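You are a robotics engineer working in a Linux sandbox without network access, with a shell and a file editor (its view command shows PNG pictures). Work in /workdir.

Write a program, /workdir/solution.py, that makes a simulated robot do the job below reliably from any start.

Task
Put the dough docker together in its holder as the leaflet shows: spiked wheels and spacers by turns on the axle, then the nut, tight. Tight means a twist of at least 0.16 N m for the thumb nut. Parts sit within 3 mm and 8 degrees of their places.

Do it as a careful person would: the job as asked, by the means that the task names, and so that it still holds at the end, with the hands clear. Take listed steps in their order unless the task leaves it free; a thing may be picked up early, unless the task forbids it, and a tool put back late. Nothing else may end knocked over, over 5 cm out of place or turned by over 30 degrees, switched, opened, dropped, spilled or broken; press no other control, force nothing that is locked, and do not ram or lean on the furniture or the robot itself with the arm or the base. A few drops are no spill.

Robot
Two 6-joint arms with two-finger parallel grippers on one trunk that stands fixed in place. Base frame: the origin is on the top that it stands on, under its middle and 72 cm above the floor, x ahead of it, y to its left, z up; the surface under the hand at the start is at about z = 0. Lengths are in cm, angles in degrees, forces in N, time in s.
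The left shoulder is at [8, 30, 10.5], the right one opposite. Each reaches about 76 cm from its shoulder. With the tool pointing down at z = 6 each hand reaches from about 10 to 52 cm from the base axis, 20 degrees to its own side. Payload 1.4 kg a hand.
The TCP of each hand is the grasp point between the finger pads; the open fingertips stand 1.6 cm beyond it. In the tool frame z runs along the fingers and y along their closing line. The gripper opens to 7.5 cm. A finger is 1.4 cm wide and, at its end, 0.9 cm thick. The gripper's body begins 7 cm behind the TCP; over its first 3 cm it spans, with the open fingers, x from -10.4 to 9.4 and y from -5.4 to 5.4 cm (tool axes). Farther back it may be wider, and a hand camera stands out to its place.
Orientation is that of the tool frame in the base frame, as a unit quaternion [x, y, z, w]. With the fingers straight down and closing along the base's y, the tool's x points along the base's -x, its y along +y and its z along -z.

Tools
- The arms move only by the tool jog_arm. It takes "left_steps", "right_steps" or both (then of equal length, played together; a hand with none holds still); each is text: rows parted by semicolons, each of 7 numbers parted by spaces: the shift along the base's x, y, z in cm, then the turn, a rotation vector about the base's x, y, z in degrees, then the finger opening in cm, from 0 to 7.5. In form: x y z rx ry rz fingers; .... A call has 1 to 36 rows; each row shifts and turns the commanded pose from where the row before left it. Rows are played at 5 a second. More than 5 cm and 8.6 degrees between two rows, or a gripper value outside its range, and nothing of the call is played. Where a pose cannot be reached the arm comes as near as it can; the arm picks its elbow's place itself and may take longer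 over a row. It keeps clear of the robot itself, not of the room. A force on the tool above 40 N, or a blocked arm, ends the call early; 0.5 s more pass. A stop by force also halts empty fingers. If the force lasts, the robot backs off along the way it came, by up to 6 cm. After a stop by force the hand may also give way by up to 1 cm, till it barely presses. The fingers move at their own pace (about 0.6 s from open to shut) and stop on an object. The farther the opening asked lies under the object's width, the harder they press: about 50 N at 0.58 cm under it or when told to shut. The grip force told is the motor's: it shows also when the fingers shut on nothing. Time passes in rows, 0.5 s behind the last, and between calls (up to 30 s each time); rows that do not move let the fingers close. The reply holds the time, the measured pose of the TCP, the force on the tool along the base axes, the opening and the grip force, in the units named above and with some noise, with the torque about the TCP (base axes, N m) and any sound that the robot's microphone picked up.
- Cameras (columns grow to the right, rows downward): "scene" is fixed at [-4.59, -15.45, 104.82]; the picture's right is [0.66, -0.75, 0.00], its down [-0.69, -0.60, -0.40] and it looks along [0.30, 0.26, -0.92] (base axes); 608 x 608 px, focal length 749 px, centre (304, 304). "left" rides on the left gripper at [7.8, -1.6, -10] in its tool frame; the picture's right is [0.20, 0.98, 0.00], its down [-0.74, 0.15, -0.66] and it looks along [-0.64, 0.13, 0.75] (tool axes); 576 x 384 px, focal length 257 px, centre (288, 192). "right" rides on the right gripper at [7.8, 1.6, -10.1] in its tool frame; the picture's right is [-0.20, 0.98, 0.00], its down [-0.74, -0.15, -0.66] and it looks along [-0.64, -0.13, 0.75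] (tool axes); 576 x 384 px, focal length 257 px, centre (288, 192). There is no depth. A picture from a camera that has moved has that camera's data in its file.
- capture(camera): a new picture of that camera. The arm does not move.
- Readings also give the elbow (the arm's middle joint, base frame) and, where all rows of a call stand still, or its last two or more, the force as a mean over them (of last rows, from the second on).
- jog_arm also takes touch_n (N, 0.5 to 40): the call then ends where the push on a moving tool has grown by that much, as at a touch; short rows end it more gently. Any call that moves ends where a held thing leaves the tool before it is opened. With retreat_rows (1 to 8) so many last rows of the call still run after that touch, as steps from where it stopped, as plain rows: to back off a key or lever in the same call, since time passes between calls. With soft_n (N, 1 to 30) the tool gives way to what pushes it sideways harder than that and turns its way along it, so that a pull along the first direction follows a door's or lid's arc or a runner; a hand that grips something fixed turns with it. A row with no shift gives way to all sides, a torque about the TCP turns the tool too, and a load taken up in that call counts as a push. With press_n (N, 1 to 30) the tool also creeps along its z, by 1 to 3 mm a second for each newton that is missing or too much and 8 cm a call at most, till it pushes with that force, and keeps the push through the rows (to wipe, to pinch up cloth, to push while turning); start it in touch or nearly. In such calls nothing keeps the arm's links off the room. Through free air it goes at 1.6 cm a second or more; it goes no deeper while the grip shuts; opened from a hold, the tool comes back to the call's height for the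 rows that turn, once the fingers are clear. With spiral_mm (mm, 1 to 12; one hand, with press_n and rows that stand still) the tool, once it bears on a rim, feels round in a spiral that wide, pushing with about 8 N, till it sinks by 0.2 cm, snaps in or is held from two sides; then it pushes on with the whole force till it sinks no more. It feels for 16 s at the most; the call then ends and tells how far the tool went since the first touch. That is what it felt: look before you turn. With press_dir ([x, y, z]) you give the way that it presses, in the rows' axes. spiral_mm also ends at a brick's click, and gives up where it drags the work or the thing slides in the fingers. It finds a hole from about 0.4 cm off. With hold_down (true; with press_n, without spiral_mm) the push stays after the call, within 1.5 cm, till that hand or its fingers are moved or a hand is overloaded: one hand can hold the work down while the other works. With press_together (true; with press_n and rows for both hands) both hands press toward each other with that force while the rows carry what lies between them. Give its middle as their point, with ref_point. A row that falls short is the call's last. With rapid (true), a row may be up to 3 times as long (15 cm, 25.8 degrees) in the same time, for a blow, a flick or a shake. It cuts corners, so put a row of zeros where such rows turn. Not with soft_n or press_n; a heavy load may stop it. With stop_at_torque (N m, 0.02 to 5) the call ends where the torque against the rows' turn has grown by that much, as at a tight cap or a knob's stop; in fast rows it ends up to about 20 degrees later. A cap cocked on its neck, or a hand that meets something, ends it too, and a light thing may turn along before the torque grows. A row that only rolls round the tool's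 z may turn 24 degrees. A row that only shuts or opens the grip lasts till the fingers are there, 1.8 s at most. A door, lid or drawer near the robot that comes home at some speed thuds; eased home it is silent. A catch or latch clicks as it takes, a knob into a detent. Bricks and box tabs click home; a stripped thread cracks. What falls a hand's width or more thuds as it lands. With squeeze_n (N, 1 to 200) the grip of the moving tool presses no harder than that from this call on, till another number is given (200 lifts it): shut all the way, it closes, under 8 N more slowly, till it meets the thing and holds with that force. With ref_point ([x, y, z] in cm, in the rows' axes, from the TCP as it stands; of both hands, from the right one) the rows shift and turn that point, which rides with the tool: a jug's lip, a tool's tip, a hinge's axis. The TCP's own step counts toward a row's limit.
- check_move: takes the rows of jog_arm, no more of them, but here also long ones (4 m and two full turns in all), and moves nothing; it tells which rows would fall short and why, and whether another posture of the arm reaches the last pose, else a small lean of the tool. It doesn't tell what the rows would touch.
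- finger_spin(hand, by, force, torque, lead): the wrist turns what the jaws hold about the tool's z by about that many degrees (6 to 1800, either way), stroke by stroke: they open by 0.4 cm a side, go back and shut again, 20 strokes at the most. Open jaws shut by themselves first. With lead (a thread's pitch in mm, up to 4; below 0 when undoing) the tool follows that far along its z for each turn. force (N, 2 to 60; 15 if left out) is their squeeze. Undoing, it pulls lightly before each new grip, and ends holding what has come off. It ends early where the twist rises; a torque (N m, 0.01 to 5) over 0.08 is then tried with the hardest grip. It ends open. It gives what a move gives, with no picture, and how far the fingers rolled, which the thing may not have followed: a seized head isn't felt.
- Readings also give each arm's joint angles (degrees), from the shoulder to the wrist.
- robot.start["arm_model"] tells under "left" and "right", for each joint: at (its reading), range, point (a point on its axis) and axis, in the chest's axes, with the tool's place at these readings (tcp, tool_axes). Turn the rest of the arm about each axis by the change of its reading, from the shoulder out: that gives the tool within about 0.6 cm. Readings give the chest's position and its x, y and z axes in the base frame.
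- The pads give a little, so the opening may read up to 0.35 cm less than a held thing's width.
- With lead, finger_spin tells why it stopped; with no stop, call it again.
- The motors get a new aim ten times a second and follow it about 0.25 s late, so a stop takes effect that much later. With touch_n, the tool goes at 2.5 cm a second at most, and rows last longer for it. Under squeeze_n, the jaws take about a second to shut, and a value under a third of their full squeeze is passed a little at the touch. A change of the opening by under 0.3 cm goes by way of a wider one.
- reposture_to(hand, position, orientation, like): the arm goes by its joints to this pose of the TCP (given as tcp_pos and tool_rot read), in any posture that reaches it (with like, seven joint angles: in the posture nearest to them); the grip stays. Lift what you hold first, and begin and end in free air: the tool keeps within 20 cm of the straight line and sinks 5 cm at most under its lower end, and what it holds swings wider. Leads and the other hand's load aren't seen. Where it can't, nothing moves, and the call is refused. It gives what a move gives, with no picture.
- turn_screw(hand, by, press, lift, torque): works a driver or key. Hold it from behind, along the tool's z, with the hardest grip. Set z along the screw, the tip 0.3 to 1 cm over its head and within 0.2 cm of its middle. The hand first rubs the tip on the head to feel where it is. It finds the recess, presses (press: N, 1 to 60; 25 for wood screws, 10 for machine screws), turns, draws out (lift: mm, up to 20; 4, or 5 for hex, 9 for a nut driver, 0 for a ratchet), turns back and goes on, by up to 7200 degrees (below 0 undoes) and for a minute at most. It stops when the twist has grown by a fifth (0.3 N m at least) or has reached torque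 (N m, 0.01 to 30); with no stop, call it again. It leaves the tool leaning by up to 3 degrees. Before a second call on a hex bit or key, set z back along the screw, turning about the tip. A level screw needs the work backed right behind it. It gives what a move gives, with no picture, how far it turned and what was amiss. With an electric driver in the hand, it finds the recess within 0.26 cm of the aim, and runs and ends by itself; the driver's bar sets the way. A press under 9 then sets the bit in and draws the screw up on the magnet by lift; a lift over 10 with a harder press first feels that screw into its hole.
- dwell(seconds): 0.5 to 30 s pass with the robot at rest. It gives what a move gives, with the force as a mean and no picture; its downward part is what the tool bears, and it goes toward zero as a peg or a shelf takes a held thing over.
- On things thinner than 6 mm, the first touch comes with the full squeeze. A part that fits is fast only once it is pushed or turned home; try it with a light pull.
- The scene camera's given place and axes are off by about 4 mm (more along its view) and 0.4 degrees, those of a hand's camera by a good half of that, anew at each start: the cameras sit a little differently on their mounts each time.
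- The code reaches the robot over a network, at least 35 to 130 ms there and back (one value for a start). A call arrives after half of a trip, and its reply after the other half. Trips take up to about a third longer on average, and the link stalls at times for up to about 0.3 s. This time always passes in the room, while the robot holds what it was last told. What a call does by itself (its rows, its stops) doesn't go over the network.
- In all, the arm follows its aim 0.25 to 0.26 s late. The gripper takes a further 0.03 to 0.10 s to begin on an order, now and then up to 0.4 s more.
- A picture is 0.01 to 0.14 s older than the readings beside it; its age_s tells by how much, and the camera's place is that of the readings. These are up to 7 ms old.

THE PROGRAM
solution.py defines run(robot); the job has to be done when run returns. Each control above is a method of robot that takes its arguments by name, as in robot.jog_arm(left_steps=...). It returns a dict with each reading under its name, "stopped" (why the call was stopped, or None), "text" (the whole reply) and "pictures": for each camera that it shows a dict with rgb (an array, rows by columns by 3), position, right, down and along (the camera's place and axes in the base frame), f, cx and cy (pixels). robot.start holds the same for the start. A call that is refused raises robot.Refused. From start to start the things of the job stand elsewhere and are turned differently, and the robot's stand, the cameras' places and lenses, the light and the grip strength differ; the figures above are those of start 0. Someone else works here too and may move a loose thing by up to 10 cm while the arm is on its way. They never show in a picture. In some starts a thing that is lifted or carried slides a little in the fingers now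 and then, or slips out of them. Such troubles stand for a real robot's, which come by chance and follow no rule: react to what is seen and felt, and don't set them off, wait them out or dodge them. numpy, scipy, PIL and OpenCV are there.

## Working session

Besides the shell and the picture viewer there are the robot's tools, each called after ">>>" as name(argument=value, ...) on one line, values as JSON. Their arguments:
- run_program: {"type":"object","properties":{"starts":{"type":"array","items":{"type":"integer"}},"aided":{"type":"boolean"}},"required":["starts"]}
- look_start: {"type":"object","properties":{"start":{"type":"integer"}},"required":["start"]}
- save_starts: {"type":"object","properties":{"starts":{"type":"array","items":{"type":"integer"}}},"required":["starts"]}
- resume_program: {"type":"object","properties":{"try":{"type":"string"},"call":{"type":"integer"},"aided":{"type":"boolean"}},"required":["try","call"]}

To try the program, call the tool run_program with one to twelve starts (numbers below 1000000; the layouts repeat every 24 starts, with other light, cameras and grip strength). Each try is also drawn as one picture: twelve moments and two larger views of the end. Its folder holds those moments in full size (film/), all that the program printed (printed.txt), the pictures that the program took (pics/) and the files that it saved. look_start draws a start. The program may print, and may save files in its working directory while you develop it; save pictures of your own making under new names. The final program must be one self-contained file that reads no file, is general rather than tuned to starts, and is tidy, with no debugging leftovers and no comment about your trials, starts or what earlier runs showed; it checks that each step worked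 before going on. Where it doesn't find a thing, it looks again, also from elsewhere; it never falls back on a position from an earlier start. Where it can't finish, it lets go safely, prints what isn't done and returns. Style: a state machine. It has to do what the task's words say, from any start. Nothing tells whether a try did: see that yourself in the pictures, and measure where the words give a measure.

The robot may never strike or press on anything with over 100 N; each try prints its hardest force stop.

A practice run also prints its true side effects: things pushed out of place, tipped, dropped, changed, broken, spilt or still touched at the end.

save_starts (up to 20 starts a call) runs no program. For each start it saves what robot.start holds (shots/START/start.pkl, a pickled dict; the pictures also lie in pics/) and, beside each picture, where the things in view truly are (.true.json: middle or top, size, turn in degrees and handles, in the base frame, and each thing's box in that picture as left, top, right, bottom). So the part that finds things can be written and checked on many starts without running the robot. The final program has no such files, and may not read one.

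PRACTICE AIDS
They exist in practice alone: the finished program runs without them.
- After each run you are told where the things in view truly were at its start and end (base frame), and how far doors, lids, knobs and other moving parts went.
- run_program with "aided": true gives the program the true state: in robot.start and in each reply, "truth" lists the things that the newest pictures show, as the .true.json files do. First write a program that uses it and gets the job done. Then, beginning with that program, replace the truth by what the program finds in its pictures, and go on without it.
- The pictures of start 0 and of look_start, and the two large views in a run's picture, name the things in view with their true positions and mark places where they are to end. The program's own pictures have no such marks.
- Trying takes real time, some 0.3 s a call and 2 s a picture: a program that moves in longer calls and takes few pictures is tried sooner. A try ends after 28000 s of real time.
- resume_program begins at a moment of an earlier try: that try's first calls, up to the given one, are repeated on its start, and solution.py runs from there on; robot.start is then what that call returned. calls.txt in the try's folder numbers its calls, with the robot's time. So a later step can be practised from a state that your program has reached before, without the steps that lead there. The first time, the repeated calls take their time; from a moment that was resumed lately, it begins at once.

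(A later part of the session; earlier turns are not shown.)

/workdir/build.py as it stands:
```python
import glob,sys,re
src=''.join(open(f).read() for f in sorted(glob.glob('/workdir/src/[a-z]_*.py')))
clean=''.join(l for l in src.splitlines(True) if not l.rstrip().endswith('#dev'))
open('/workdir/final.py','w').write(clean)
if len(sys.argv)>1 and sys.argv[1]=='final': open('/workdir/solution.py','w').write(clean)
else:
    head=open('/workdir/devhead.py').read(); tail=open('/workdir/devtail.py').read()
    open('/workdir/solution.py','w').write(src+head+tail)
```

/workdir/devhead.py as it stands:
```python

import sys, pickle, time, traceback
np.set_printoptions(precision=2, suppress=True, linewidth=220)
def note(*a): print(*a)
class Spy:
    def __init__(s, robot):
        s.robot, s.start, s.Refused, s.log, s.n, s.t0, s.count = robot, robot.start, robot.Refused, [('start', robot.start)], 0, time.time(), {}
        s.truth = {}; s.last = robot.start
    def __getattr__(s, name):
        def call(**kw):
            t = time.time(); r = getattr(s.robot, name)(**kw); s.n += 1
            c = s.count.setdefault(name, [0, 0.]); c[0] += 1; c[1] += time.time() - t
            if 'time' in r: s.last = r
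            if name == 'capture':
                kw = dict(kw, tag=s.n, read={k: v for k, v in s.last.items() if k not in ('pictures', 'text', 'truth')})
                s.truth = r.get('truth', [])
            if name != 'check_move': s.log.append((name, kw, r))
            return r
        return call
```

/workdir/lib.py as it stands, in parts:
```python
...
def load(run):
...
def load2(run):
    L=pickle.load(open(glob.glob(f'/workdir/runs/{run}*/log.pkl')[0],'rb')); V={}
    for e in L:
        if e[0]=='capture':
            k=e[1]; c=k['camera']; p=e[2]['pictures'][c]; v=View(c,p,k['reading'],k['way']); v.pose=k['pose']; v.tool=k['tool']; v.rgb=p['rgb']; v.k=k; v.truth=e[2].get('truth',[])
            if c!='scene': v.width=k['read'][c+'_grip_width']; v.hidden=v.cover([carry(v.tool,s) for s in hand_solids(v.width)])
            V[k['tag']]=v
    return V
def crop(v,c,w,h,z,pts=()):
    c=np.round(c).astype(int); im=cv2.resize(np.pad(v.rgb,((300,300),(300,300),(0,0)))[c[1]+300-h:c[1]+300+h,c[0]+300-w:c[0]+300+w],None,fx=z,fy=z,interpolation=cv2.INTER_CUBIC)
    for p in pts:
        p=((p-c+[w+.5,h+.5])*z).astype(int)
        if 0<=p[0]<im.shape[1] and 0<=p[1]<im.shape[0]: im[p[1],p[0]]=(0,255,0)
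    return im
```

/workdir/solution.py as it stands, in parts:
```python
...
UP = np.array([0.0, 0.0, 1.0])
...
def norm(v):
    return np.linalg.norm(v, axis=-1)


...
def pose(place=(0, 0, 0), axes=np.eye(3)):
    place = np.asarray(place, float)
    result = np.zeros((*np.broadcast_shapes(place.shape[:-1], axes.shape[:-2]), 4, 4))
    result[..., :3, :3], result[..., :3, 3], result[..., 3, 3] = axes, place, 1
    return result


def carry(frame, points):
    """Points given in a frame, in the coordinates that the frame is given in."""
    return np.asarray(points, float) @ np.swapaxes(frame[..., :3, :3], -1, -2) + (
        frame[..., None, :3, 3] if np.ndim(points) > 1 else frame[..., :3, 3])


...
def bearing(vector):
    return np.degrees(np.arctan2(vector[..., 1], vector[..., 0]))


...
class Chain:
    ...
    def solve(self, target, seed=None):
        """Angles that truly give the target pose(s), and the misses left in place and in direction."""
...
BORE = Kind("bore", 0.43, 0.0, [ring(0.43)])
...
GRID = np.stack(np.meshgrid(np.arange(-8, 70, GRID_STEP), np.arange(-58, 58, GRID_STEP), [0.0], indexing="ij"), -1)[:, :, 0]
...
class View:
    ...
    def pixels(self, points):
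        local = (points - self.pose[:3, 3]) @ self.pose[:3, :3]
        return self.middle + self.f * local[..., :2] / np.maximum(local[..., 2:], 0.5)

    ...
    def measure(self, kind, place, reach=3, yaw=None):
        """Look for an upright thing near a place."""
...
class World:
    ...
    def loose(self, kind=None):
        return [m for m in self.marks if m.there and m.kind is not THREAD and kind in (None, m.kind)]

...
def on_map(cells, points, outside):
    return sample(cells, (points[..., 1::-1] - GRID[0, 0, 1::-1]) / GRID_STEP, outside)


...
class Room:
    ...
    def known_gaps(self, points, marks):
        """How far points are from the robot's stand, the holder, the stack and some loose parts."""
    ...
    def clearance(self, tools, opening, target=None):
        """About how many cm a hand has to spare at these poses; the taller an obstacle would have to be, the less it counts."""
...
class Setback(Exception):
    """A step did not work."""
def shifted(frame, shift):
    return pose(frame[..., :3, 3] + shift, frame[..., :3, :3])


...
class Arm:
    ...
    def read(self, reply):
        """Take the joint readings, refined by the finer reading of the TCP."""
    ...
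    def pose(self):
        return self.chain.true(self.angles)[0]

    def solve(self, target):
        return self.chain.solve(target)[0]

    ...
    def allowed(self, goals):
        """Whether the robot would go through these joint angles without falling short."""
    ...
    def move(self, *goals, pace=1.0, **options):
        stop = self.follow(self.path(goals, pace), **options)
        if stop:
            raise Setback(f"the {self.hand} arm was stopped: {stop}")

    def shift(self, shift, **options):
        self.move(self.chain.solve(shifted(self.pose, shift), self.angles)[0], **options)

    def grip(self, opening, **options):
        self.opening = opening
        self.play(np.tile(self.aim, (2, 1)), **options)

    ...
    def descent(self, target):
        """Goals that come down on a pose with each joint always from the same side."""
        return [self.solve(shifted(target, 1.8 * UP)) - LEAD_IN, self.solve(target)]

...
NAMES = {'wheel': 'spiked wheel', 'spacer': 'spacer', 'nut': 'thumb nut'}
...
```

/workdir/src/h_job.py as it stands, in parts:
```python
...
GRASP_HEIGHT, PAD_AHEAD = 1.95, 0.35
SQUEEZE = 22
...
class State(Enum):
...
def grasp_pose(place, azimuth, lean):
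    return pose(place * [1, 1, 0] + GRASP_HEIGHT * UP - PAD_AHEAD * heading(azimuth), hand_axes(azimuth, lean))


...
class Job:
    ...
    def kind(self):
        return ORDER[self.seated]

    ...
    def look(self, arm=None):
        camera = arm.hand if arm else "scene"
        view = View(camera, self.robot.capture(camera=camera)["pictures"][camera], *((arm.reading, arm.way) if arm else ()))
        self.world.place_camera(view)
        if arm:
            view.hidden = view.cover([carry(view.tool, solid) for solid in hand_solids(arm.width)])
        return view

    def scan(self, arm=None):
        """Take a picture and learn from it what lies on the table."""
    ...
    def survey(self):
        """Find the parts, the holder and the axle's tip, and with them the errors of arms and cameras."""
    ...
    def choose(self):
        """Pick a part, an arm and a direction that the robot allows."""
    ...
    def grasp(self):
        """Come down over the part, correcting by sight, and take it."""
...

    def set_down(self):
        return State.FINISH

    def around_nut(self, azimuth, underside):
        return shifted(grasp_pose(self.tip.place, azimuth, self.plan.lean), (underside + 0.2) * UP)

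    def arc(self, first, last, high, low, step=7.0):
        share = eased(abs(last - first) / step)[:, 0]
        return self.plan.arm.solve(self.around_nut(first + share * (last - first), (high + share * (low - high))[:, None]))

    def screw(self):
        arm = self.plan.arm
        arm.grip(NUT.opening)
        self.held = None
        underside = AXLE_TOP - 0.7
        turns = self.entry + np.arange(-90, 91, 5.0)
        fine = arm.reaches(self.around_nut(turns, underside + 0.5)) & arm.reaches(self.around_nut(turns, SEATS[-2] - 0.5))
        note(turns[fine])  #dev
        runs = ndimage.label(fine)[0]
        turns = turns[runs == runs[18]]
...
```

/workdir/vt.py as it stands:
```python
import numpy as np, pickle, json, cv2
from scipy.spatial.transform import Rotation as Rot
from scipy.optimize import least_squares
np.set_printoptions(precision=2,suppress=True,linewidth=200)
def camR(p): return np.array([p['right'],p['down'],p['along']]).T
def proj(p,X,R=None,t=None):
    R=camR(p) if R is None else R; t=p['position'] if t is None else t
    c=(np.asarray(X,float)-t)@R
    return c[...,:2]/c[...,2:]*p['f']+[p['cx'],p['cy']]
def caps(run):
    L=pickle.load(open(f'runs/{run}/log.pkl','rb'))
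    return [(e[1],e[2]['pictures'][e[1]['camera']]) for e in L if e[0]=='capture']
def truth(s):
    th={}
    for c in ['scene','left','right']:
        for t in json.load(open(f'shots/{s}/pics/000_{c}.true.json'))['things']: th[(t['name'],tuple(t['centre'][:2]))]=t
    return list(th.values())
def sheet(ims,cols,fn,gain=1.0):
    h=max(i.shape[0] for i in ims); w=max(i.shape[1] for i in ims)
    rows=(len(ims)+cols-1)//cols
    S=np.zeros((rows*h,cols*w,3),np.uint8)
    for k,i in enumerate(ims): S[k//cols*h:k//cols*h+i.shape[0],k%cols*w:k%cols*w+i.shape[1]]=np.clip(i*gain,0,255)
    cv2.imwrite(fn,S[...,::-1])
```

>>> run_program(starts=[4,10,16], aided=true)

```text
start 4: the program ran to its end; ended at 442 s after 245 calls; force stops 0; side effects: none; picture: runs/018_start4/film.png
truly, at the start (base frame, cm): spiked wheel middle [15.2, 19.9, 0.7], turned 157.0 degrees; spacer middle [22.2, 15.3, 0.6], turned 60.0 degrees; spiked wheel middle [31.3, 38.6, 0.7], turned -45.0 degrees; spacer middle [11.7, -7.3, 0.6], turned -94.0 degrees; spiked wheel middle [32.3, 17.1, 0.7], turned -173.0 degrees; spacer middle [37.2, -0.8, 0.6], turned -96.0 degrees; spiked wheel middle [29.9, 28.9, 0.7], turned -53.0 degrees; spacer middle [26.7, -3.0, 0.6], turned -70.0 degrees; spiked wheel middle [45.0, 17.3, 0.7], turned 138.0 degrees; thumb nut middle [42.7, -4.8, 0.9], turned -84.0 degrees; window gable middle [38.5, -20.0, 5.7], turned -90.0 degrees; roof panel middle [43.0, -20.0, 4.9], turned -90.0 degrees; door gable middle [34.0, -20.0, 5.7], turned -90.0 degrees; roof panel middle [47.5, -20.0, 4.9], turned -90.0 degrees; large panel holder middle [36.3, -20.0, 1.0], turned -90.0 degrees; gingerbread wall middle [29.5, -20.0, 3.3], turned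 -90.0 degrees
truly, at the end (base frame, cm): spiked wheel middle [15.4, 19.0, 0.7], turned 153.0 degrees; spacer middle [28.0, 7.0, 4.0], turned 55.0 degrees; spiked wheel middle [27.9, 7.0, 2.7], turned -141.0 degrees; spacer middle [27.9, 6.9, 9.2], turned -78.0 degrees; spiked wheel middle [27.9, 7.0, 7.9], turned -156.0 degrees; spacer middle [27.9, 6.9, 11.7], turned -66.0 degrees; spiked wheel middle [28.0, 6.9, 5.3], turned -110.0 degrees; spacer middle [27.9, 6.9, 6.6], turned -46.0 degrees; spiked wheel middle [28.0, 6.9, 10.4], turned 90.0 degrees; thumb nut middle [42.7, -4.8, 0.9], turned -84.0 degrees; iced cake board middle [33.0, -45.0, 0.9], turned -90.0 degrees; gingerbread chimney middle [29.0, -65.5, 2.0], turned -90.0 degrees; door gable middle [34.0, -20.0, 5.7], turned -90.0 degrees; gingerbread wall middle [29.5, -20.0, 3.3], turned -90.0 degrees; gingerbread wall middle [25.0, -20.0, 3.3], turned -90.0 degrees; gingerbread fence middle [36.5, -66.0, 2.5], turned -90.0 degrees
seated 8 tight False setbacks 2 real 702 cpu 119 sim 442.2 {'jog_arm': (124, 411), 'capture': (76, 119), 'check_move': (45, 54)}

start 10: the program ran to its end; ended at 139 s after 78 calls; force stops 0; side effects: none; picture: runs/018_start10/film.png
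truly, at the start (base frame, cm): spiked wheel middle [18.3, 11.7, 0.7], turned -84.0 degrees; spacer middle [10.6, 0.2, 0.6], turned -173.0 degrees; spiked wheel middle [37.5, 39.0, 0.7], turned 93.0 degrees; spacer middle [21.8, -7.2, 0.6], turned 129.0 degrees; spiked wheel middle [27.2, 17.6, 0.7], turned -93.0 degrees; spacer middle [28.8, -3.4, 0.6], turned -84.0 degrees; spiked wheel middle [36.3, 29.4, 0.7], turned -83.0 degrees; spacer middle [43.3, -4.5, 0.6], turned -80.0 degrees; spiked wheel middle [39.8, 18.0, 0.7], turned 61.0 degrees; thumb nut middle [37.0, -1.4, 0.9], turned 129.0 degrees; window gable middle [38.5, -20.0, 5.7], turned -90.0 degrees; roof panel middle [43.0, -20.0, 4.9], turned -90.0 degrees; door gable middle [34.0, -20.0, 5.7], turned -90.0 degrees; roof panel middle [47.5, -20.0, 4.9], turned -90.0 degrees; large panel holder middle [36.3, -20.0, 1.0], turned -90.0 degrees; gingerbread wall middle [29.5, -20.0, 3.3], turned -90.0 degrees
truly, at the end (base frame, cm): spiked wheel middle [27.9, 7.0, 2.7], turned -118.0 degrees; spacer middle [10.6, 0.2, 0.6], turned -173.0 degrees; spiked wheel middle [37.5, 39.0, 0.7], turned 93.0 degrees; spacer middle [21.8, -7.2, 0.6], turned 129.0 degrees; spiked wheel middle [27.2, 17.6, 0.7], turned -93.0 degrees; spacer middle [28.8, -3.4, 0.6], turned -84.0 degrees; spiked wheel middle [36.3, 29.4, 0.7], turned -83.0 degrees; spacer middle [43.3, -4.5, 0.6], turned -80.0 degrees; spiked wheel middle [39.8, 18.0, 0.7], turned 61.0 degrees; thumb nut middle [37.0, -1.4, 0.9], turned 129.0 degrees; iced cake board middle [33.0, -45.0, 0.9], turned -90.0 degrees; gingerbread chimney middle [29.0, -65.5, 2.0], turned -90.0 degrees; door gable middle [34.0, -20.0, 5.7], turned -90.0 degrees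; gingerbread wall middle [29.5, -20.0, 3.3], turned -90.0 degrees; gingerbread fence middle [36.5, -66.0, 2.5], turned -90.0 degrees; gingerbread wall middle [25.0, -20.0, 3.3], turned -90.0 degrees
seated 0 tight False setbacks 1 real 215 cpu 35 sim 139.3 {'jog_arm': (34, 110), 'capture': (24, 43), 'check_move': (20, 22)}

start 16: the program ran to its end; ended at 219 s after 119 calls; force stops 0; side effects: none; picture: runs/018_start16/film.png
truly, at the start (base frame, cm): spiked wheel middle [15.0, 8.5, 0.7], turned -147.0 degrees; spacer middle [12.5, -6.0, 0.6], turned 151.0 degrees; spiked wheel middle [3.0, 15.0, 0.7], turned -135.0 degrees; spacer middle [14.9, -20.5, 0.6], turned -54.0 degrees; spiked wheel middle [27.0, 9.6, 0.7], turned -170.0 degrees; spacer middle [34.2, -12.7, 0.6], turned -99.0 degrees; spiked wheel middle [22.8, 18.1, 0.7], turned -100.0 degrees; spacer middle [26.3, -13.3, 0.6], turned 48.0 degrees; spiked wheel middle [38.2, 14.6, 0.7], turned 30.0 degrees; thumb nut middle [29.1, -6.2, 0.9], turned -158.0 degrees; roof panel middle [38.0, -25.0, 4.9], turned -90.0 degrees; roof panel middle [42.5, -25.0, 4.9], turned -90.0 degrees; window gable middle [33.5, -25.0, 5.7], turned -90.0 degrees; door gable middle [29.0, -25.0, 5.7], turned -90.0 degrees; large panel holder middle [31.3, -25.0, 1.0], turned -90.0 degrees; gingerbread wall middle [24.5, -25.0, 3.3], turned -90.0 degrees
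truly, at the end (base frame, cm): spiked wheel middle [23.0, 2.0, 2.7], turned -159.0 degrees; spacer middle [22.9, 2.0, 4.0], turned 130.0 degrees; spiked wheel middle [3.0, 15.0, 0.7], turned -135.0 degrees; spacer middle [14.9, -20.5, 0.6], turned -54.0 degrees; spiked wheel middle [27.0, 9.6, 0.7], turned -170.0 degrees; spacer middle [34.2, -12.7, 0.6], turned -99.0 degrees; spiked wheel middle [25.3, -10.2, 0.7], turned 94.0 degrees; spacer middle [26.5, -13.5, 0.6], turned 47.0 degrees; spiked wheel middle [38.2, 14.6, 0.7], turned 30.0 degrees; thumb nut middle [29.2, -6.2, 0.9], turned -156.0 degrees; iced cake board middle [28.0, -50.0, 0.9], turned -90.0 degrees; door gable middle [29.0, -25.0, 5.7], turned -90.0 degrees; window gable middle [33.5, -25.0, 5.7], turned -90.0 degrees; gingerbread wall middle [24.5, -25.0, 3.3], turned -90.0 degrees; roof panel middle [38.0, -25.0, 4.9], turned -90.0 degrees; gingerbread wall middle [20.0, -25.0, 3.3], turned -90.0 degrees
seated 2 tight False setbacks 1 real 342 cpu 55 sim 219.2 {'jog_arm': (59, 196), 'capture': (36, 63), 'check_move': (24, 25)}
```

```bash
cd /workdir; cat > o.sh <<'E'
# usage: o.sh run [width] [tail]
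sed 's/  */ /g; s/\[ /[/g' /workdir/runs/$1/out.txt | cut -c1-${2:-170} | tail -${3:-1000}
E
sh o.sh 018_start4 200 45; echo; sh o.sh 018_start10 170 28; echo; sh o.sh 018_start16 170 32
```

```text
 in [0.01 0.03 0.18] [3.6, 4.3, 2.5] [0.34 -0.92 0.4 -0.48 0.85 0.51]
 [213 truth [([27.9, 6.9, 14.8], 0)] [0. -0.04 0.05] ]
== LOWER 7
 low -0.0953526104524034 [3.7, 3.2, 1.7]
== VERIFY 7
 [217 truth [([27.9, 6.9, 11.7], 0)] ]
 tip fit 0.91 [-0.24 -0.06]
== CHOOSE 8
plan [15.58 19.88 0.69] left 38.0 20 True merit 3.20 room 2.00
 left hand would fall short: row 15, 16, 17 (row 15: the arm would meet the robot's body; short by 0.9 cm and 1.0 degrees; no clear posture reaches the
plan [15.58 19.88 0.69] left -127.0 20 True merit 3.18 room 1.96
 left hand would fall short: row 22, 23 (row 22: the arm would meet the robot's body; short by 1.2 cm and 1.0 degrees; no clear posture reaches the las
plan [15.58 19.88 0.69] left -142.0 20 True merit 3.14 room 2.00
 left hand would fall short: row 22, 23, 24, 25 (row 22: the arm would meet the robot's body; short by 0.9 cm and 2.0 degrees; no clear posture reaches
plan [15.58 19.88 0.69] right 38.0 25 True merit 3.14 room 2.00
== GRASP 8
 settle [0.04 -0.3 -0.5 ] [-0.43 -0.38 -0.4 ] [0.34 -0.68 1.63 -1.44 0.94 0.63]
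 settle [-0.04 -0.04 -0.04] [0.08 -0.14 -0.07] [0.41 -0.8 1.6 -1.5 0.89 0.62]
STOP right None ["right hand out of reach, approached as far as the arm can: row 2 (row 2: the arm would meet the robot's body; short by 1.3 cm and 1.0 degrees)", "right joints allow a turn about the 
grasp: the right arm was stopped: a pose was out of reach
== RECOVER 8
== CHOOSE 8
plan [15.58 19.88 0.69] left -128.0 20 True merit 3.21 room 2.00
 left hand would fall short: row 23, 24 (row 23: the arm would meet the robot's body; short by 1.2 cm and 1.0 degrees; no clear posture reaches the las
plan [15.58 19.88 0.69] left 37.0 20 True merit 3.20 room 2.00
 left hand would fall short: row 16, 17 (row 16: the arm would meet the robot's body; short by 0.4 cm and 0.0 degrees; no clear posture reaches the las
plan [15.58 19.88 0.69] left -143.0 20 True merit 3.14 room 2.00
 left hand would fall short: row 22, 23, 24, 25 (row 22: the arm would meet the robot's body; short by 0.8 cm and 1.0 degrees; no clear posture reaches
plan [15.58 19.88 0.69] right 37.0 25 True merit 3.13 room 2.00
 right hand would fall short: row 22 (row 22: the arm would meet the robot's body; short by 0.6 cm and 1.0 degrees; no clear posture reaches the last p
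plan [15.58 19.88 0.69] left 22.0 20 True merit 3.09 room 1.82
 left hand would fall short: row 13, 14, 15, 16, 17 (row 13: the arm would meet the robot's body; short by 2.7 cm and 3.0 degrees; another posture of t
plan [15.58 19.88 0.69] left 7.0 20 True merit 3.05 room 1.70
== GRASP 8
 settle [0.03 -0. 0.1 ] [0.19 -0.44 -0.02] [0.46 0.37 0.42 -0.67 0.93 0.19]
 down [-0.02 0.03 0.02] [-0.26 -0.25 0.02] [-0.2, 0.2, 1.6]
 bore fit 0.93 [-1.76 -0.54] 5.72
 held [-0.15 -0.1 0.53] yaw 0.0 [0.02 -0.07 0.18]
== THREAD 8
 entry -65.0
STOP left stopped in row 9 (left hand): the held thing left the tool; the commanded pose is now the measured one ["left joints allow a turn about the tool's z of: [120.0, -70.0]", 'heard: thud', 'stop
thread: the left arm was stopped: stopped in row 9 (left hand): the held thing left the tool; the commanded pose is now the measured one
== RECOVER 8
== FINISH 8
seated 8 tight False setbacks 2 real 702 cpu 119 sim 442.2 {'jog_arm': (124, 411), 'capture': (76, 119), 'check_move': (45, 54)}

 tip fit 0.92 [-0.3 -0.3]
tip [27.65 6.97 15.3 ] [('wheel', 7, array([17.87, 11.67])), ('wheel', 9, array([26.85, 17.58])), ('wheel', 10, array([35.95, 29.48])), ('wheel', 7, array([37.15, 39.04])
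== CHOOSE 0
plan [17.87 11.67 0.7 ] left -40.0 20 True merit 4.09 room 2.00
== GRASP 0
 settle [0.11 -0.13 0.25] [-0.32 -0.6 0.11] [0.32 0.12 0.64 -0.81 0.93 0.53]
 settle [0.02 -0.11 0.01] [-0.07 0.11 0.14] [0.28 0.57 0.42 -0.78 0.69 0.66]
 down [-0.04 0.02 -0.13] [0.24 0.18 0.04] [-0.5, 0.5, 1.7]
 bore fit 0.86 [-1.46 -1.18] 5.58
 held [-0.07 -0.09 0.58] yaw -15.0 [-0.02 0.02 0.1 ]
== THREAD 0
 entry -70.0
 [71 truth [([28.1, 6.8, 18.0], 1)] [0.09 -0.13 3.35] ]
 tip fit 0.86 [-0.52 -0.24]
 bore fit 0.96 [-1.24 0.88] 5.58
 miss [-0.09 0.18 -2.06]
 settle [-0.09 0.18 0.44] [-0.93 -0.52 -0.24] [0.04 -1.23 0.67 -0.86 0.3 0.22]
 settle [-0.17 0.02 0.27] [-0.3 -0.7 0. ] [0.48 -1.04 0.96 -1.09 0.85 0.63]
 settle [0.09 0.05 0.22] [-0.43 -0.32 0.06] [0.11 -1.03 0.74 -1.09 0.57 0.39]
 settle [0.04 0.01 -0.03] [0.16 0.06 0.01] [0.19 -0.72 0.63 -0.92 0.68 0.41]
 in [0.05 -0.05 0.04] [2.5, -1.6, 1.4] [0.2 -0.8 0.51 -0.97 0.69 0.33]
 [76 truth [([28.0, 7.0, 15.0], 0)] [-0.07 0.05 0.38] ]
== LOWER 0
STOP left stopped in row 5 (left hand): the held thing left the tool; the commanded pose is now the measured one ["left joints allow a turn about the tool's z of: [90.0, 
lower: the left arm was stopped: stopped in row 5 (left hand): the held thing left the tool; the commanded pose is now the measured one
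== RECOVER 0
== FINISH 0
seated 0 tight False setbacks 1 real 215 cpu 35 sim 139.3 {'jog_arm': (34, 110), 'capture': (24, 43), 'check_move': (20, 22)}

 low -0.13002864179764018 [2.5, 2.6, 1.2]
== VERIFY 1
 [100 truth [([22.9, 2.0, 4.0], 0)] ]
 tip fit 0.92 [0. -0.64]
== CHOOSE 2
plan [23.02 18.17 0.71] left -10.0 20 True merit 3.63 room 2.00
== GRASP 2
 settle [-0.05 -0.11 0.06] [-0.06 -0.26 0.18] [0.56 0.32 0.44 -0.49 0.7 0.52]
 settle [0.14 0.13 0.05] [-0.29 -0.03 0.03] [-0.28 0.25 0.46 -0.65 0.19 -0.26]
 settle [-0.03 -0.01 0.06] [0.06 -0.29 -0. ] [0.28 0.12 0.53 -0.55 0.65 0.17]
 down [-0.02 0.02 0.01] [0.04 -0.04 0.14] [0.9, 1.1, 2.0]
 bore fit 0.91 [-0.88 0.36] 5.71
 held [-0.2 -0.04 0.6 ] yaw 0.0 [0.05 0.04 0.13]
== THREAD 2
 entry -100.0
 [114 truth [([23.1, 2.0, 17.8], 0)] [0.07 0.01 3.47] ]
 tip fit 0.88 [-0.6 0.48]
 bore fit 0.96 [1.94 -4.6 ] 5.71
 miss [-0.19 -0.15 -1.91]
 settle [-0.19 -0.15 0.59] [-0.55 -0.44 0.21] [0.31 -0.9 0.45 -0.7 0.65 0.44]
 settle [-0.12 0.13 0.22] [-0.07 -0.2 0.09] [0.36 -0.75 0.5 -0.45 0.77 0.47]
 settle [-0.03 -0.01 0.47] [-0.36 -0.39 -0.02] [0.41 -0.55 -0.29 -0.04 0.83 0.46]
 [117 truth [([23.0, 1.9, 17.9], 0)] [0. -0.01 3.37] ]
 tip fit 0.91 [-0.7 0.12]
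 bore fit 0.96 [0.3 -0.24] 5.71
 miss [-0.06 0.01 -2. ]
 settle [-0.06 0.01 0.5 ] [-0.37 -0.39 -0.02] [0.42 -0.55 -0.29 -0.04 0.83 0.46]
STOP left stopped in row 4 (left hand): the held thing left the tool; the commanded pose is now the measured one ["left joints allow a turn about the tool's z of: [70.0, 
thread: the left arm was stopped: stopped in row 4 (left hand): the held thing left the tool; the commanded pose is now the measured one
== RECOVER 2
== FINISH 2
seated 2 tight False setbacks 1 real 342 cpu 55 sim 219.2 {'jog_arm': (59, 196), 'capture': (36, 63), 'check_move': (24, 25)}
```

```bash
cd /workdir && cat > t9.py <<'E'
from lib import *
from vt import sheet
ims=[]
for run in ('018_start4','018_start10','018_start16'):
    L=pickle.load(open(f'runs/{run}/log.pkl','rb'))
    k=[i for i,e in enumerate(L) if e[0]=='jog_arm' and 'left the tool' in (e[2]['stopped'] or '')][0]
    for e in L[k-7:k+2]:
        if e[0]=='jog_arm':
            r=e[2]; print(r['time'],r['left_tcp_pos'],r['left_grip_width'],r['left_grasp_force'],r['left_wrist_force'],len(e[1].get('left_steps','').split(';')),r['stopped'])
    print(L[k][2]['text'][-400:]); print(L[k][1]['left_steps'][:600])
    V=load2(run); ns=list(V)[-3:]
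    for n in ns: ims.append(crop(V[n],(288,140),90,55,2))
sheet(ims,3,'v/a.png',1.3)
E
python t9.py; grep -h "bore fit" runs/018_start4/out.txt
```

```text
428.5 [15.1, 19.99, 9.05] 7.21 0.0 [0.7, 1.1, 2.3] 19 None
431.7 [14.94, 20.03, 4.15] 7.21 0.0 [1.2, 1.3, 1.0] 6 None
434.0 [14.97, 19.98, 2.03] 7.21 0.1 [-0.2, 0.2, 1.6] 3 None
435.7 [14.93, 20.08, 1.87] 5.72 19.2 [0.9, -0.8, 1.0] 2 None
438.4 [15.14, 20.1, 19.79] 4.16 0.1 [0.9, -0.5, 2.4] 29 stopped in row 9 (left hand): the held thing left the tool; the commanded pose is now the measured one
442.2 [27.99, 43.65, 21.17] 0.03 40.7 [-2.6, -2.9, -2.4] 16 None
1
right_grasp_force: 0.0
right_joint angles: [-31.3, -15.1, 0.0, 98.5, 69.4, 91.7, 0.8]
right_elbow: [1.91, -27.07, 35.95]
left joints allow a turn about the tool's z of: [120.0, -70.0]
chest position: [-0.01, -0.0, 10.5]
chest axes: [[1.0, 0.0, 0.0], [0.0, 1.0, 0.0], [0.0, 0.0, 1.0]]
heard: thud
stopped in row 9 (left hand): the held thing left the tool; the commanded pose is now the measured one
-0.0750 -0.1957 1.8137 -1.8253 0.3064 -0.3982 0.0000; 0.0010 0.0685 2.6114 -1.6981 -0.6241 -0.5352 0.0000; 0.0031 0.0610 2.6060 -1.6698 -0.7124 -0.5602 0.0000; 0.0049 0.0547 2.6021 -1.6377 -0.8002 -0.5828 0.0000; 0.0064 0.0494 2.5992 -1.6021 -0.8874 -0.6029 0.0000; 0.0847 -0.0373 2.3826 -0.7811 -0.2316 -0.6171 0.0000; 0.0437 0.0074 2.5948 -1.5414 -1.0384 -0.6300 0.0000; 0.0339 0.0041 1.9448 -1.1268 -0.8350 -0.4816 0.0000; 0.0115 0.0011 0.6480 -0.3698 -0.2889 -0.1620 0.0000; 0.8658 -0.8695 0.1554 -0.0531 -0.7001 -2.6596 0.0000; 1.0330 -1.0339 -0.0043 1.5589 0.2367 -5.3284 0.0000; 1.0372 -1.0279
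123.5 [28.06, 6.8, 19.47] 5.58 20.4 [2.7, -2.6, 2.9] 23 None
126.3 [28.15, 6.97, 19.63] 5.58 19.9 [2.7, -0.7, 2.4] 6 None
128.2 [27.89, 6.94, 19.69] 5.58 19.6 [2.5, -3.1, 2.9] 6 None
130.1 [27.94, 6.99, 19.94] 5.58 20.0 [3.0, -1.6, 2.3] 6 None
131.8 [27.92, 6.99, 16.48] 5.58 20.1 [2.5, -1.6, 1.4] 5 None
133.6 [28.07, 7.05, 13.37] 4.16 0.0 [-3.1, 1.7, -1.9] 5 stopped in row 5 (left hand): the held thing left the tool; the commanded pose is now the measured one
139.3 [28.23, 44.06, 22.05] 0.0 27.7 [3.0, 1.7, 3.4] 25 None
p_width: 7.48
right_grasp_force: 0.1
right_joint angles: [-32.3, -15.5, 0.0, 98.4, 67.1, 91.2, 0.0]
right_elbow: [1.69, -27.18, 35.75]
left joints allow a turn about the tool's z of: [90.0, -150.0]
chest position: [0.0, -0.01, 10.49]
chest axes: [[1.0, 0.0, 0.0], [0.0, 1.0, 0.0], [0.0, 0.0, 1.0]]
stopped in row 5 (left hand): the held thing left the tool; the commanded pose is now the measured one
-0.0476 0.0374 -0.6186 0.0791 0.0823 0.0049 0.0000; -0.0017 -0.0197 -1.1036 -0.0276 -0.0192 0.0093 0.0000; 0.0005 -0.0219 -1.1205 -0.0050 0.0026 0.0083 0.0000; 0.0004 -0.0165 -0.8411 -0.0031 0.0023 0.0055 0.0000; 0.0013 -0.0066 -0.3017 0.0280 0.0293 0.0017 0.0000
198.8 [22.28, 18.52, 1.61] 5.71 18.3 [-1.5, 1.3, 1.6] 2 None
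206.1 [23.55, 3.08, 19.38] 5.71 17.4 [4.1, -3.3, 3.7] 32 None
209.0 [23.48, 2.82, 19.75] 5.71 17.5 [3.3, -3.5, 3.7] 6 None
210.8 [23.39, 2.95, 19.5] 5.71 17.8 [3.8, -2.3, 3.5] 6 None
213.0 [23.39, 3.07, 18.0] 4.62 0.1 [-3.2, 3.3, -3.2] 5 stopped in row 4 (left hand): the held thing left the tool; the commanded pose is now the measured one
219.2 [28.11, 43.43, 21.43] 0.0 28.1 [0.4, 0.3, 0.3] 28 None
9
right_grasp_force: 0.0
right_joint angles: [-32.8, -15.7, 0.0, 98.2, 68.1, 88.4, -5.9]
right_elbow: [1.62, -27.24, 35.96]
left joints allow a turn about the tool's z of: [70.0, -170.0]
chest position: [0.02, 0.0, 10.51]
chest axes: [[1.0, 0.0, 0.0], [0.0, 1.0, 0.0], [0.0, 0.0, 1.0]]
heard: thud
stopped in row 4 (left hand): the held thing left the tool; the commanded pose is now the measured one
-0.0017 -0.0129 -0.5999 0.1715 0.1236 0.0013 0.0000; -0.0138 -0.0117 -0.8284 0.0009 0.0010 0.0024 0.0000; -0.0144 -0.0119 -0.8285 0.0004 0.0007 0.0020 0.0000; -0.0112 -0.0090 -0.6215 0.0000 0.0003 0.0012 0.0000; -0.0038 -0.0030 -0.2072 -0.0001 0.0001 0.0003 0.0000
   bore fit 0.93 [-1.76  1.42] 5.51
   bore fit 0.95 [0.36 3.3 ] 5.51
   bore fit 0.96 [ 0.42 -0.12] 5.51
   bore fit 0.87 [-2.64  2.18] 1.75
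   bore fit 0.92 [1.3  0.06] 1.73
   bore fit 0.93 [0.3 0. ] 1.73
   bore fit 0.92 [-2.36  1.52] 5.54
   bore fit 0.95 [-0.06  1.64] 5.54
   bore fit 0.95 [ 1.64 -0.36] 5.54
   bore fit 0.90 [0. 1.] 1.79
   bore fit 0.94 [-0.58  0.76] 1.79
   bore fit 0.93 [-0.3   0.52] 5.73
   bore fit 0.96 [-1.06 -0.48] 5.73
   bore fit 0.94 [-0.42  0.18] 1.72
   bore fit 0.92 [-0.76 -0.7 ] 1.72
   bore fit 0.92 [-1.24  0.06] 5.71
   bore fit 0.96 [-0.54  1.06] 5.71
   bore fit 0.92 [-0.58  1.18] 1.71
   bore fit 0.93 [-0.82  0.58] 1.79
   bore fit 0.92 [ 0.24 -0.7 ] 1.79
   bore fit 0.93 [-1.76 -0.54] 5.72
```

View /workdir/v/a.png

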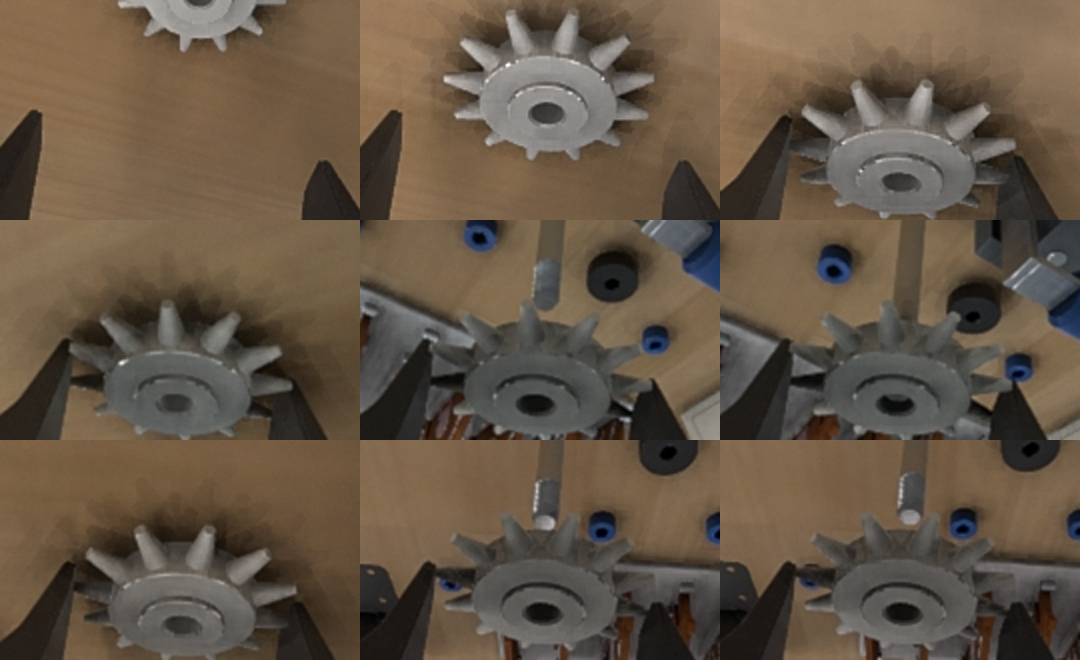

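```bash
cd /workdir && python - <<'E'
s=open('src/h_job.py').read()
s=s.replace('''    def set_down(self):
        return State.FINISH
''','''    def set_down(self):
        """Lay the part on a free spot, to be taken anew."""
        arm, spots = self.plan.arm, GRID[::8, ::8].reshape(-1, 3)
        free = np.minimum(self.room.known_gaps(spots, self.world.loose()), on_map(self.room.unknown_distance, spots, 0.0))
        merit = free.clip(max=8) - abs(norm(spots - arm.chain.foot) - 28) / 5 - norm(spots - arm.pose[:3, 3]) / 20
        for spot in spots[np.argsort(-merit)[:15]]:
            turns = np.arange(-60, 61, 15)
            places = grasp_pose(spot, bearing(spot - arm.chain.foot) + turns, self.plan.lean)
            place = shifted(places[np.argmax(self.room.clearance(places, self.kind.opening) - abs(turns) / 200)], 0.3 * UP)
            route = arm.route(place) + arm.descent(place)
            if arm.allowed(route):
                arm.move(*route, learn=False)
                arm.grip(self.kind.opening)
                self.held = None
                arm.shift(7 * UP)
                self.scan(arm)
                return State.CHOOSE
        raise Setback(f"there is no spot to lay the {self.kind.name} on")
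''')
open('src/h_job.py','w').write(s)
E
python build.py && cat >> solution.py <<'E'

def exp(self):
    global SQUEEZE, GRASP_HEIGHT
    self.survey(); left=self.arms[0]
    for k,(seated,sq,gh) in enumerate([(1,22,1.95),(0,22,1.95),(0,45,1.95),(1,45,1.95),(0,22,1.8),(0,45,1.8),(0,22,1.95),(1,22,1.95)]):
        SQUEEZE,GRASP_HEIGHT,self.seated=sq,gh,seated; print('#### trial',self.kind.name,sq,gh)
        try:
            self.choose(); self.grasp(); arm=self.plan.arm; self.plan.mark.there=True
            home=arm.pose; t0=self.robot.last['time']
            for j in range(8):
                arm.move(arm.solve(shifted(home,(4 if j%2==0 else 12)*UP)))
                v=self.look(arm); e=carry(v.tool,self.held); g=v.measure(BORE,e,14); t=[t for t in self.robot.truth if t['centre'][2]>2.5 and t['name']==NAMES[self.kind.name]]
                print('  hold %.1f'%(self.robot.last['time']-t0),g.pixel-v.pixels(e),'%.2f'%g.fit,arm.width,t and (carry(np.linalg.inv(v.tool),np.array(t[0]['centre'])-self.tip.place*0),t[0]['tilt']))
            arm.move(arm.solve(shifted(home,.2*UP))); arm.grip(self.kind.opening); self.held=None; arm.shift(7*UP); self.scan(arm)
        except Setback as e:
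            print('  SETBACK',e,self.robot.last['time']); self.held=None; arm=self.plan.arm; arm.grip(self.kind.opening); arm.move(arm.solve(shifted(arm.pose,(14-arm.pose[2,3])*UP))); self.scan(arm)
Job.run=exp
LOOKOUTS=LOOKOUTS[:1]+LOOKOUTS[1::2]
E
```

```text
(no output)
```

>>> run_program(starts=[4,10,16,5], aided=true)

```text
start 4: the program ran to its end; ended at 379 s after 270 calls; force stops 0; side effects: none; picture: runs/019_start4/film.png
truly, at the start (base frame, cm): spiked wheel middle [15.2, 19.9, 0.7], turned 157.0 degrees; spacer middle [22.2, 15.3, 0.6], turned 60.0 degrees; spiked wheel middle [31.3, 38.6, 0.7], turned -45.0 degrees; spacer middle [11.7, -7.3, 0.6], turned -94.0 degrees; spiked wheel middle [32.3, 17.1, 0.7], turned -173.0 degrees; spacer middle [37.2, -0.8, 0.6], turned -96.0 degrees; spiked wheel middle [29.9, 28.9, 0.7], turned -53.0 degrees; spacer middle [26.7, -3.0, 0.6], turned -70.0 degrees; spiked wheel middle [45.0, 17.3, 0.7], turned 138.0 degrees; thumb nut middle [42.7, -4.8, 0.9], turned -84.0 degrees; window gable middle [38.5, -20.0, 5.7], turned -90.0 degrees; roof panel middle [43.0, -20.0, 4.9], turned -90.0 degrees; door gable middle [34.0, -20.0, 5.7], turned -90.0 degrees; roof panel middle [47.5, -20.0, 4.9], turned -90.0 degrees; large panel holder middle [36.3, -20.0, 1.0], turned -90.0 degrees; gingerbread wall middle [29.5, -20.0, 3.3], turned -90.0 degrees
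truly, at the end (base frame, cm): spiked wheel middle [15.2, 19.9, 0.7], turned 157.0 degrees; spacer middle [22.2, 15.1, 0.6], turned 61.0 degrees; spiked wheel middle [31.7, 38.4, 0.7], turned -47.0 degrees; spacer middle [11.6, -7.3, 0.6], turned -94.0 degrees; spiked wheel middle [32.3, 17.0, 0.7], turned -173.0 degrees; spacer middle [37.2, -0.8, 0.6], turned -96.0 degrees; spiked wheel middle [27.3, 28.8, 0.7], turned -63.0 degrees; spacer middle [26.7, -3.0, 0.6], turned -71.0 degrees; spiked wheel middle [45.0, 17.3, 0.7], turned 138.0 degrees; thumb nut middle [42.7, -4.8, 0.9], turned -84.0 degrees; gingerbread wall middle [25.0, -20.0, 3.3], turned -90.0 degrees; iced cake board middle [33.0, -45.0, 0.9], turned -90.0 degrees; gingerbread wall middle [29.5, -20.0, 3.3], turned -90.0 degrees; door gable middle [34.0, -20.0, 5.7], turned -90.0 degrees; gingerbread chimney middle [29.0, -65.5, 2.0], turned -90.0 degrees; large panel holder middle [36.3, -20.0, 1.0], turned -90.0 degrees
seated 1 tight False setbacks 0 real 692 cpu 97 sim 378.6 {'jog_arm': (139, 365), 'capture': (109, 177), 'check_move': (22, 48)}

start 10: the program ran to its end; ended at 415 s after 278 calls; force stops 0; side effects: none; picture: runs/019_start10/film.png
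truly, at the start (base frame, cm): spiked wheel middle [18.3, 11.7, 0.7], turned -84.0 degrees; spacer middle [10.6, 0.2, 0.6], turned -173.0 degrees; spiked wheel middle [37.5, 39.0, 0.7], turned 93.0 degrees; spacer middle [21.8, -7.2, 0.6], turned 129.0 degrees; spiked wheel middle [27.2, 17.6, 0.7], turned -93.0 degrees; spacer middle [28.8, -3.4, 0.6], turned -84.0 degrees; spiked wheel middle [36.3, 29.4, 0.7], turned -83.0 degrees; spacer middle [43.3, -4.5, 0.6], turned -80.0 degrees; spiked wheel middle [39.8, 18.0, 0.7], turned 61.0 degrees; thumb nut middle [37.0, -1.4, 0.9], turned 129.0 degrees; window gable middle [38.5, -20.0, 5.7], turned -90.0 degrees; roof panel middle [43.0, -20.0, 4.9], turned -90.0 degrees; door gable middle [34.0, -20.0, 5.7], turned -90.0 degrees; roof panel middle [47.5, -20.0, 4.9], turned -90.0 degrees; large panel holder middle [36.3, -20.0, 1.0], turned -90.0 degrees; gingerbread wall middle [29.5, -20.0, 3.3], turned -90.0 degrees
truly, at the end (base frame, cm): spiked wheel middle [18.3, 11.7, 0.7], turned -85.0 degrees; spacer middle [10.6, 0.4, 0.6], turned -151.0 degrees; spiked wheel middle [37.6, 38.9, 0.7], turned 93.0 degrees; spacer middle [21.8, -7.2, 0.6], turned 129.0 degrees; spiked wheel middle [27.1, 17.4, 0.7], turned -93.0 degrees; spacer middle [28.7, -3.6, 0.6], turned -83.0 degrees; spiked wheel middle [36.3, 29.4, 0.7], turned -83.0 degrees; spacer middle [43.3, -4.5, 0.6], turned -80.0 degrees; spiked wheel middle [39.8, 17.8, 0.7], turned 61.0 degrees; thumb nut middle [37.0, -1.4, 0.9], turned 129.0 degrees; gingerbread wall middle [25.0, -20.0, 3.3], turned -90.0 degrees; gingerbread wall middle [29.5, -20.0, 3.3], turned -90.0 degrees; docker frame middle [36.7, 7.0, 8.3], turned 0.0 degrees;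 door gable middle [34.0, -20.0, 5.7], turned -90.0 degrees; large panel holder middle [36.3, -20.0, 1.0], turned -90.0 degrees; window gable middle [38.5, -20.0, 5.7], turned -90.0 degrees
seated 1 tight False setbacks 0 real 724 cpu 105 sim 414.7 {'jog_arm': (144, 375), 'capture': (111, 188), 'check_move': (23, 51)}

start 16: the program ran to its end; ended at 377 s after 259 calls; force stops 0; side effects: none; picture: runs/019_start16/film.png
truly, at the start (base frame, cm): spiked wheel middle [15.0, 8.5, 0.7], turned -147.0 degrees; spacer middle [12.5, -6.0, 0.6], turned 151.0 degrees; spiked wheel middle [3.0, 15.0, 0.7], turned -135.0 degrees; spacer middle [14.9, -20.5, 0.6], turned -54.0 degrees; spiked wheel middle [27.0, 9.6, 0.7], turned -170.0 degrees; spacer middle [34.2, -12.7, 0.6], turned -99.0 degrees; spiked wheel middle [22.8, 18.1, 0.7], turned -100.0 degrees; spacer middle [26.3, -13.3, 0.6], turned 48.0 degrees; spiked wheel middle [38.2, 14.6, 0.7], turned 30.0 degrees; thumb nut middle [29.1, -6.2, 0.9], turned -158.0 degrees; roof panel middle [38.0, -25.0, 4.9], turned -90.0 degrees; roof panel middle [42.5, -25.0, 4.9], turned -90.0 degrees; window gable middle [33.5, -25.0, 5.7], turned -90.0 degrees; door gable middle [29.0, -25.0, 5.7], turned -90.0 degrees; large panel holder middle [31.3, -25.0, 1.0], turned -90.0 degrees; gingerbread wall middle [24.5, -25.0, 3.3], turned -90.0 degrees
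truly, at the end (base frame, cm): spiked wheel middle [14.6, 8.6, 0.7], turned -147.0 degrees; spacer middle [12.7, -5.8, 0.6], turned 148.0 degrees; spiked wheel middle [3.0, 15.0, 0.7], turned -135.0 degrees; spacer middle [14.9, -20.5, 0.6], turned -54.0 degrees; spiked wheel middle [27.0, 9.6, 0.7], turned -170.0 degrees; spacer middle [34.2, -12.7, 0.6], turned -99.0 degrees; spiked wheel middle [22.7, 18.1, 0.7], turned -99.0 degrees; spacer middle [26.3, -13.3, 0.6], turned 48.0 degrees; spiked wheel middle [37.9, 12.0, 0.7], turned -65.0 degrees; thumb nut middle [29.1, -6.2, 0.9], turned -158.0 degrees; gingerbread wall middle [20.0, -25.0, 3.3], turned -90.0 degrees; docker frame middle [31.7, 2.0, 8.3], turned 0.0 degrees; gingerbread wall middle [24.5, -25.0, 3.3], turned -90.0 degrees; door gable middle [29.0, -25.0, 5.7], turned -90.0 degrees; large panel holder middle [31.3, -25.0, 1.0], turned -90.0 degrees; window gable middle [33.5, -25.0, 5.7], turned -90.0 degrees
seated 1 tight False setbacks 0 real 649 cpu 92 sim 377.1 {'jog_arm': (137, 355), 'capture': (100, 164), 'check_move': (22, 38)}

start 5: the program ran to its end; ended at 393 s after 261 calls; force stops 0; side effects: none; picture: runs/019_start5/film.png
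truly, at the start (base frame, cm): spiked wheel middle [14.6, 10.4, 0.7], turned 77.0 degrees; spacer middle [8.9, 3.8, 0.6], turned -82.0 degrees; spiked wheel middle [16.2, 22.1, 0.7], turned 155.0 degrees; spacer middle [12.0, -12.5, 0.6], turned -163.0 degrees; spiked wheel middle [33.4, 12.0, 0.7], turned -81.0 degrees; spacer middle [31.7, -9.9, 0.6], turned 83.0 degrees; spiked wheel middle [30.3, 29.5, 0.7], turned -2.0 degrees; spacer middle [16.4, -7.3, 0.6], turned -2.0 degrees; spiked wheel middle [42.3, 11.9, 0.7], turned -156.0 degrees; thumb nut middle [38.6, -10.1, 0.9], turned -28.0 degrees; roof panel middle [38.0, -25.0, 4.9], turned -90.0 degrees; roof panel middle [42.5, -25.0, 4.9], turned -90.0 degrees; window gable middle [33.5, -25.0, 5.7], turned -90.0 degrees; door gable middle [29.0, -25.0, 5.7], turned -90.0 degrees; large panel holder middle [31.3, -25.0, 1.0], turned -90.0 degrees; gingerbread wall middle [24.5, -25.0, 3.3], turned -90.0 degrees
truly, at the end (base frame, cm): spacer middle [8.9, 3.8, 0.6], turned -82.0 degrees; spacer middle [11.8, -12.6, 0.6], turned -165.0 degrees; spiked wheel middle [33.4, 12.0, 0.7], turned -81.0 degrees; spacer middle [31.6, -10.0, 0.6], turned 83.0 degrees; spiked wheel middle [30.0, 29.5, 0.7], turned -2.0 degrees; spacer middle [16.3, -7.6, 0.6], turned 13.0 degrees; spiked wheel middle [42.3, 11.9, 0.7], turned -156.0 degrees; thumb nut middle [38.6, -10.1, 0.9], turned -28.0 degrees; gingerbread wall middle [20.0, -25.0, 3.3], turned -90.0 degrees; gingerbread wall middle [24.5, -25.0, 3.3], turned -90.0 degrees; door gable middle [29.0, -25.0, 5.7], turned -90.0 degrees; iced cake board middle [28.0, -50.0, 0.9], turned -90.0 degrees; large panel holder middle [31.3, -25.0, 1.0], turned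 -90.0 degrees; docker frame middle [31.7, 2.0, 8.3], turned 0.0 degrees; window gable middle [33.5, -25.0, 5.7], turned -90.0 degrees; roof panel middle [38.0, -25.0, 4.9], turned -90.0 degrees
seated 1 tight False setbacks 0 real 688 cpu 96 sim 392.8 {'jog_arm': (137, 363), 'capture': (102, 176), 'check_move': (22, 49)}
```

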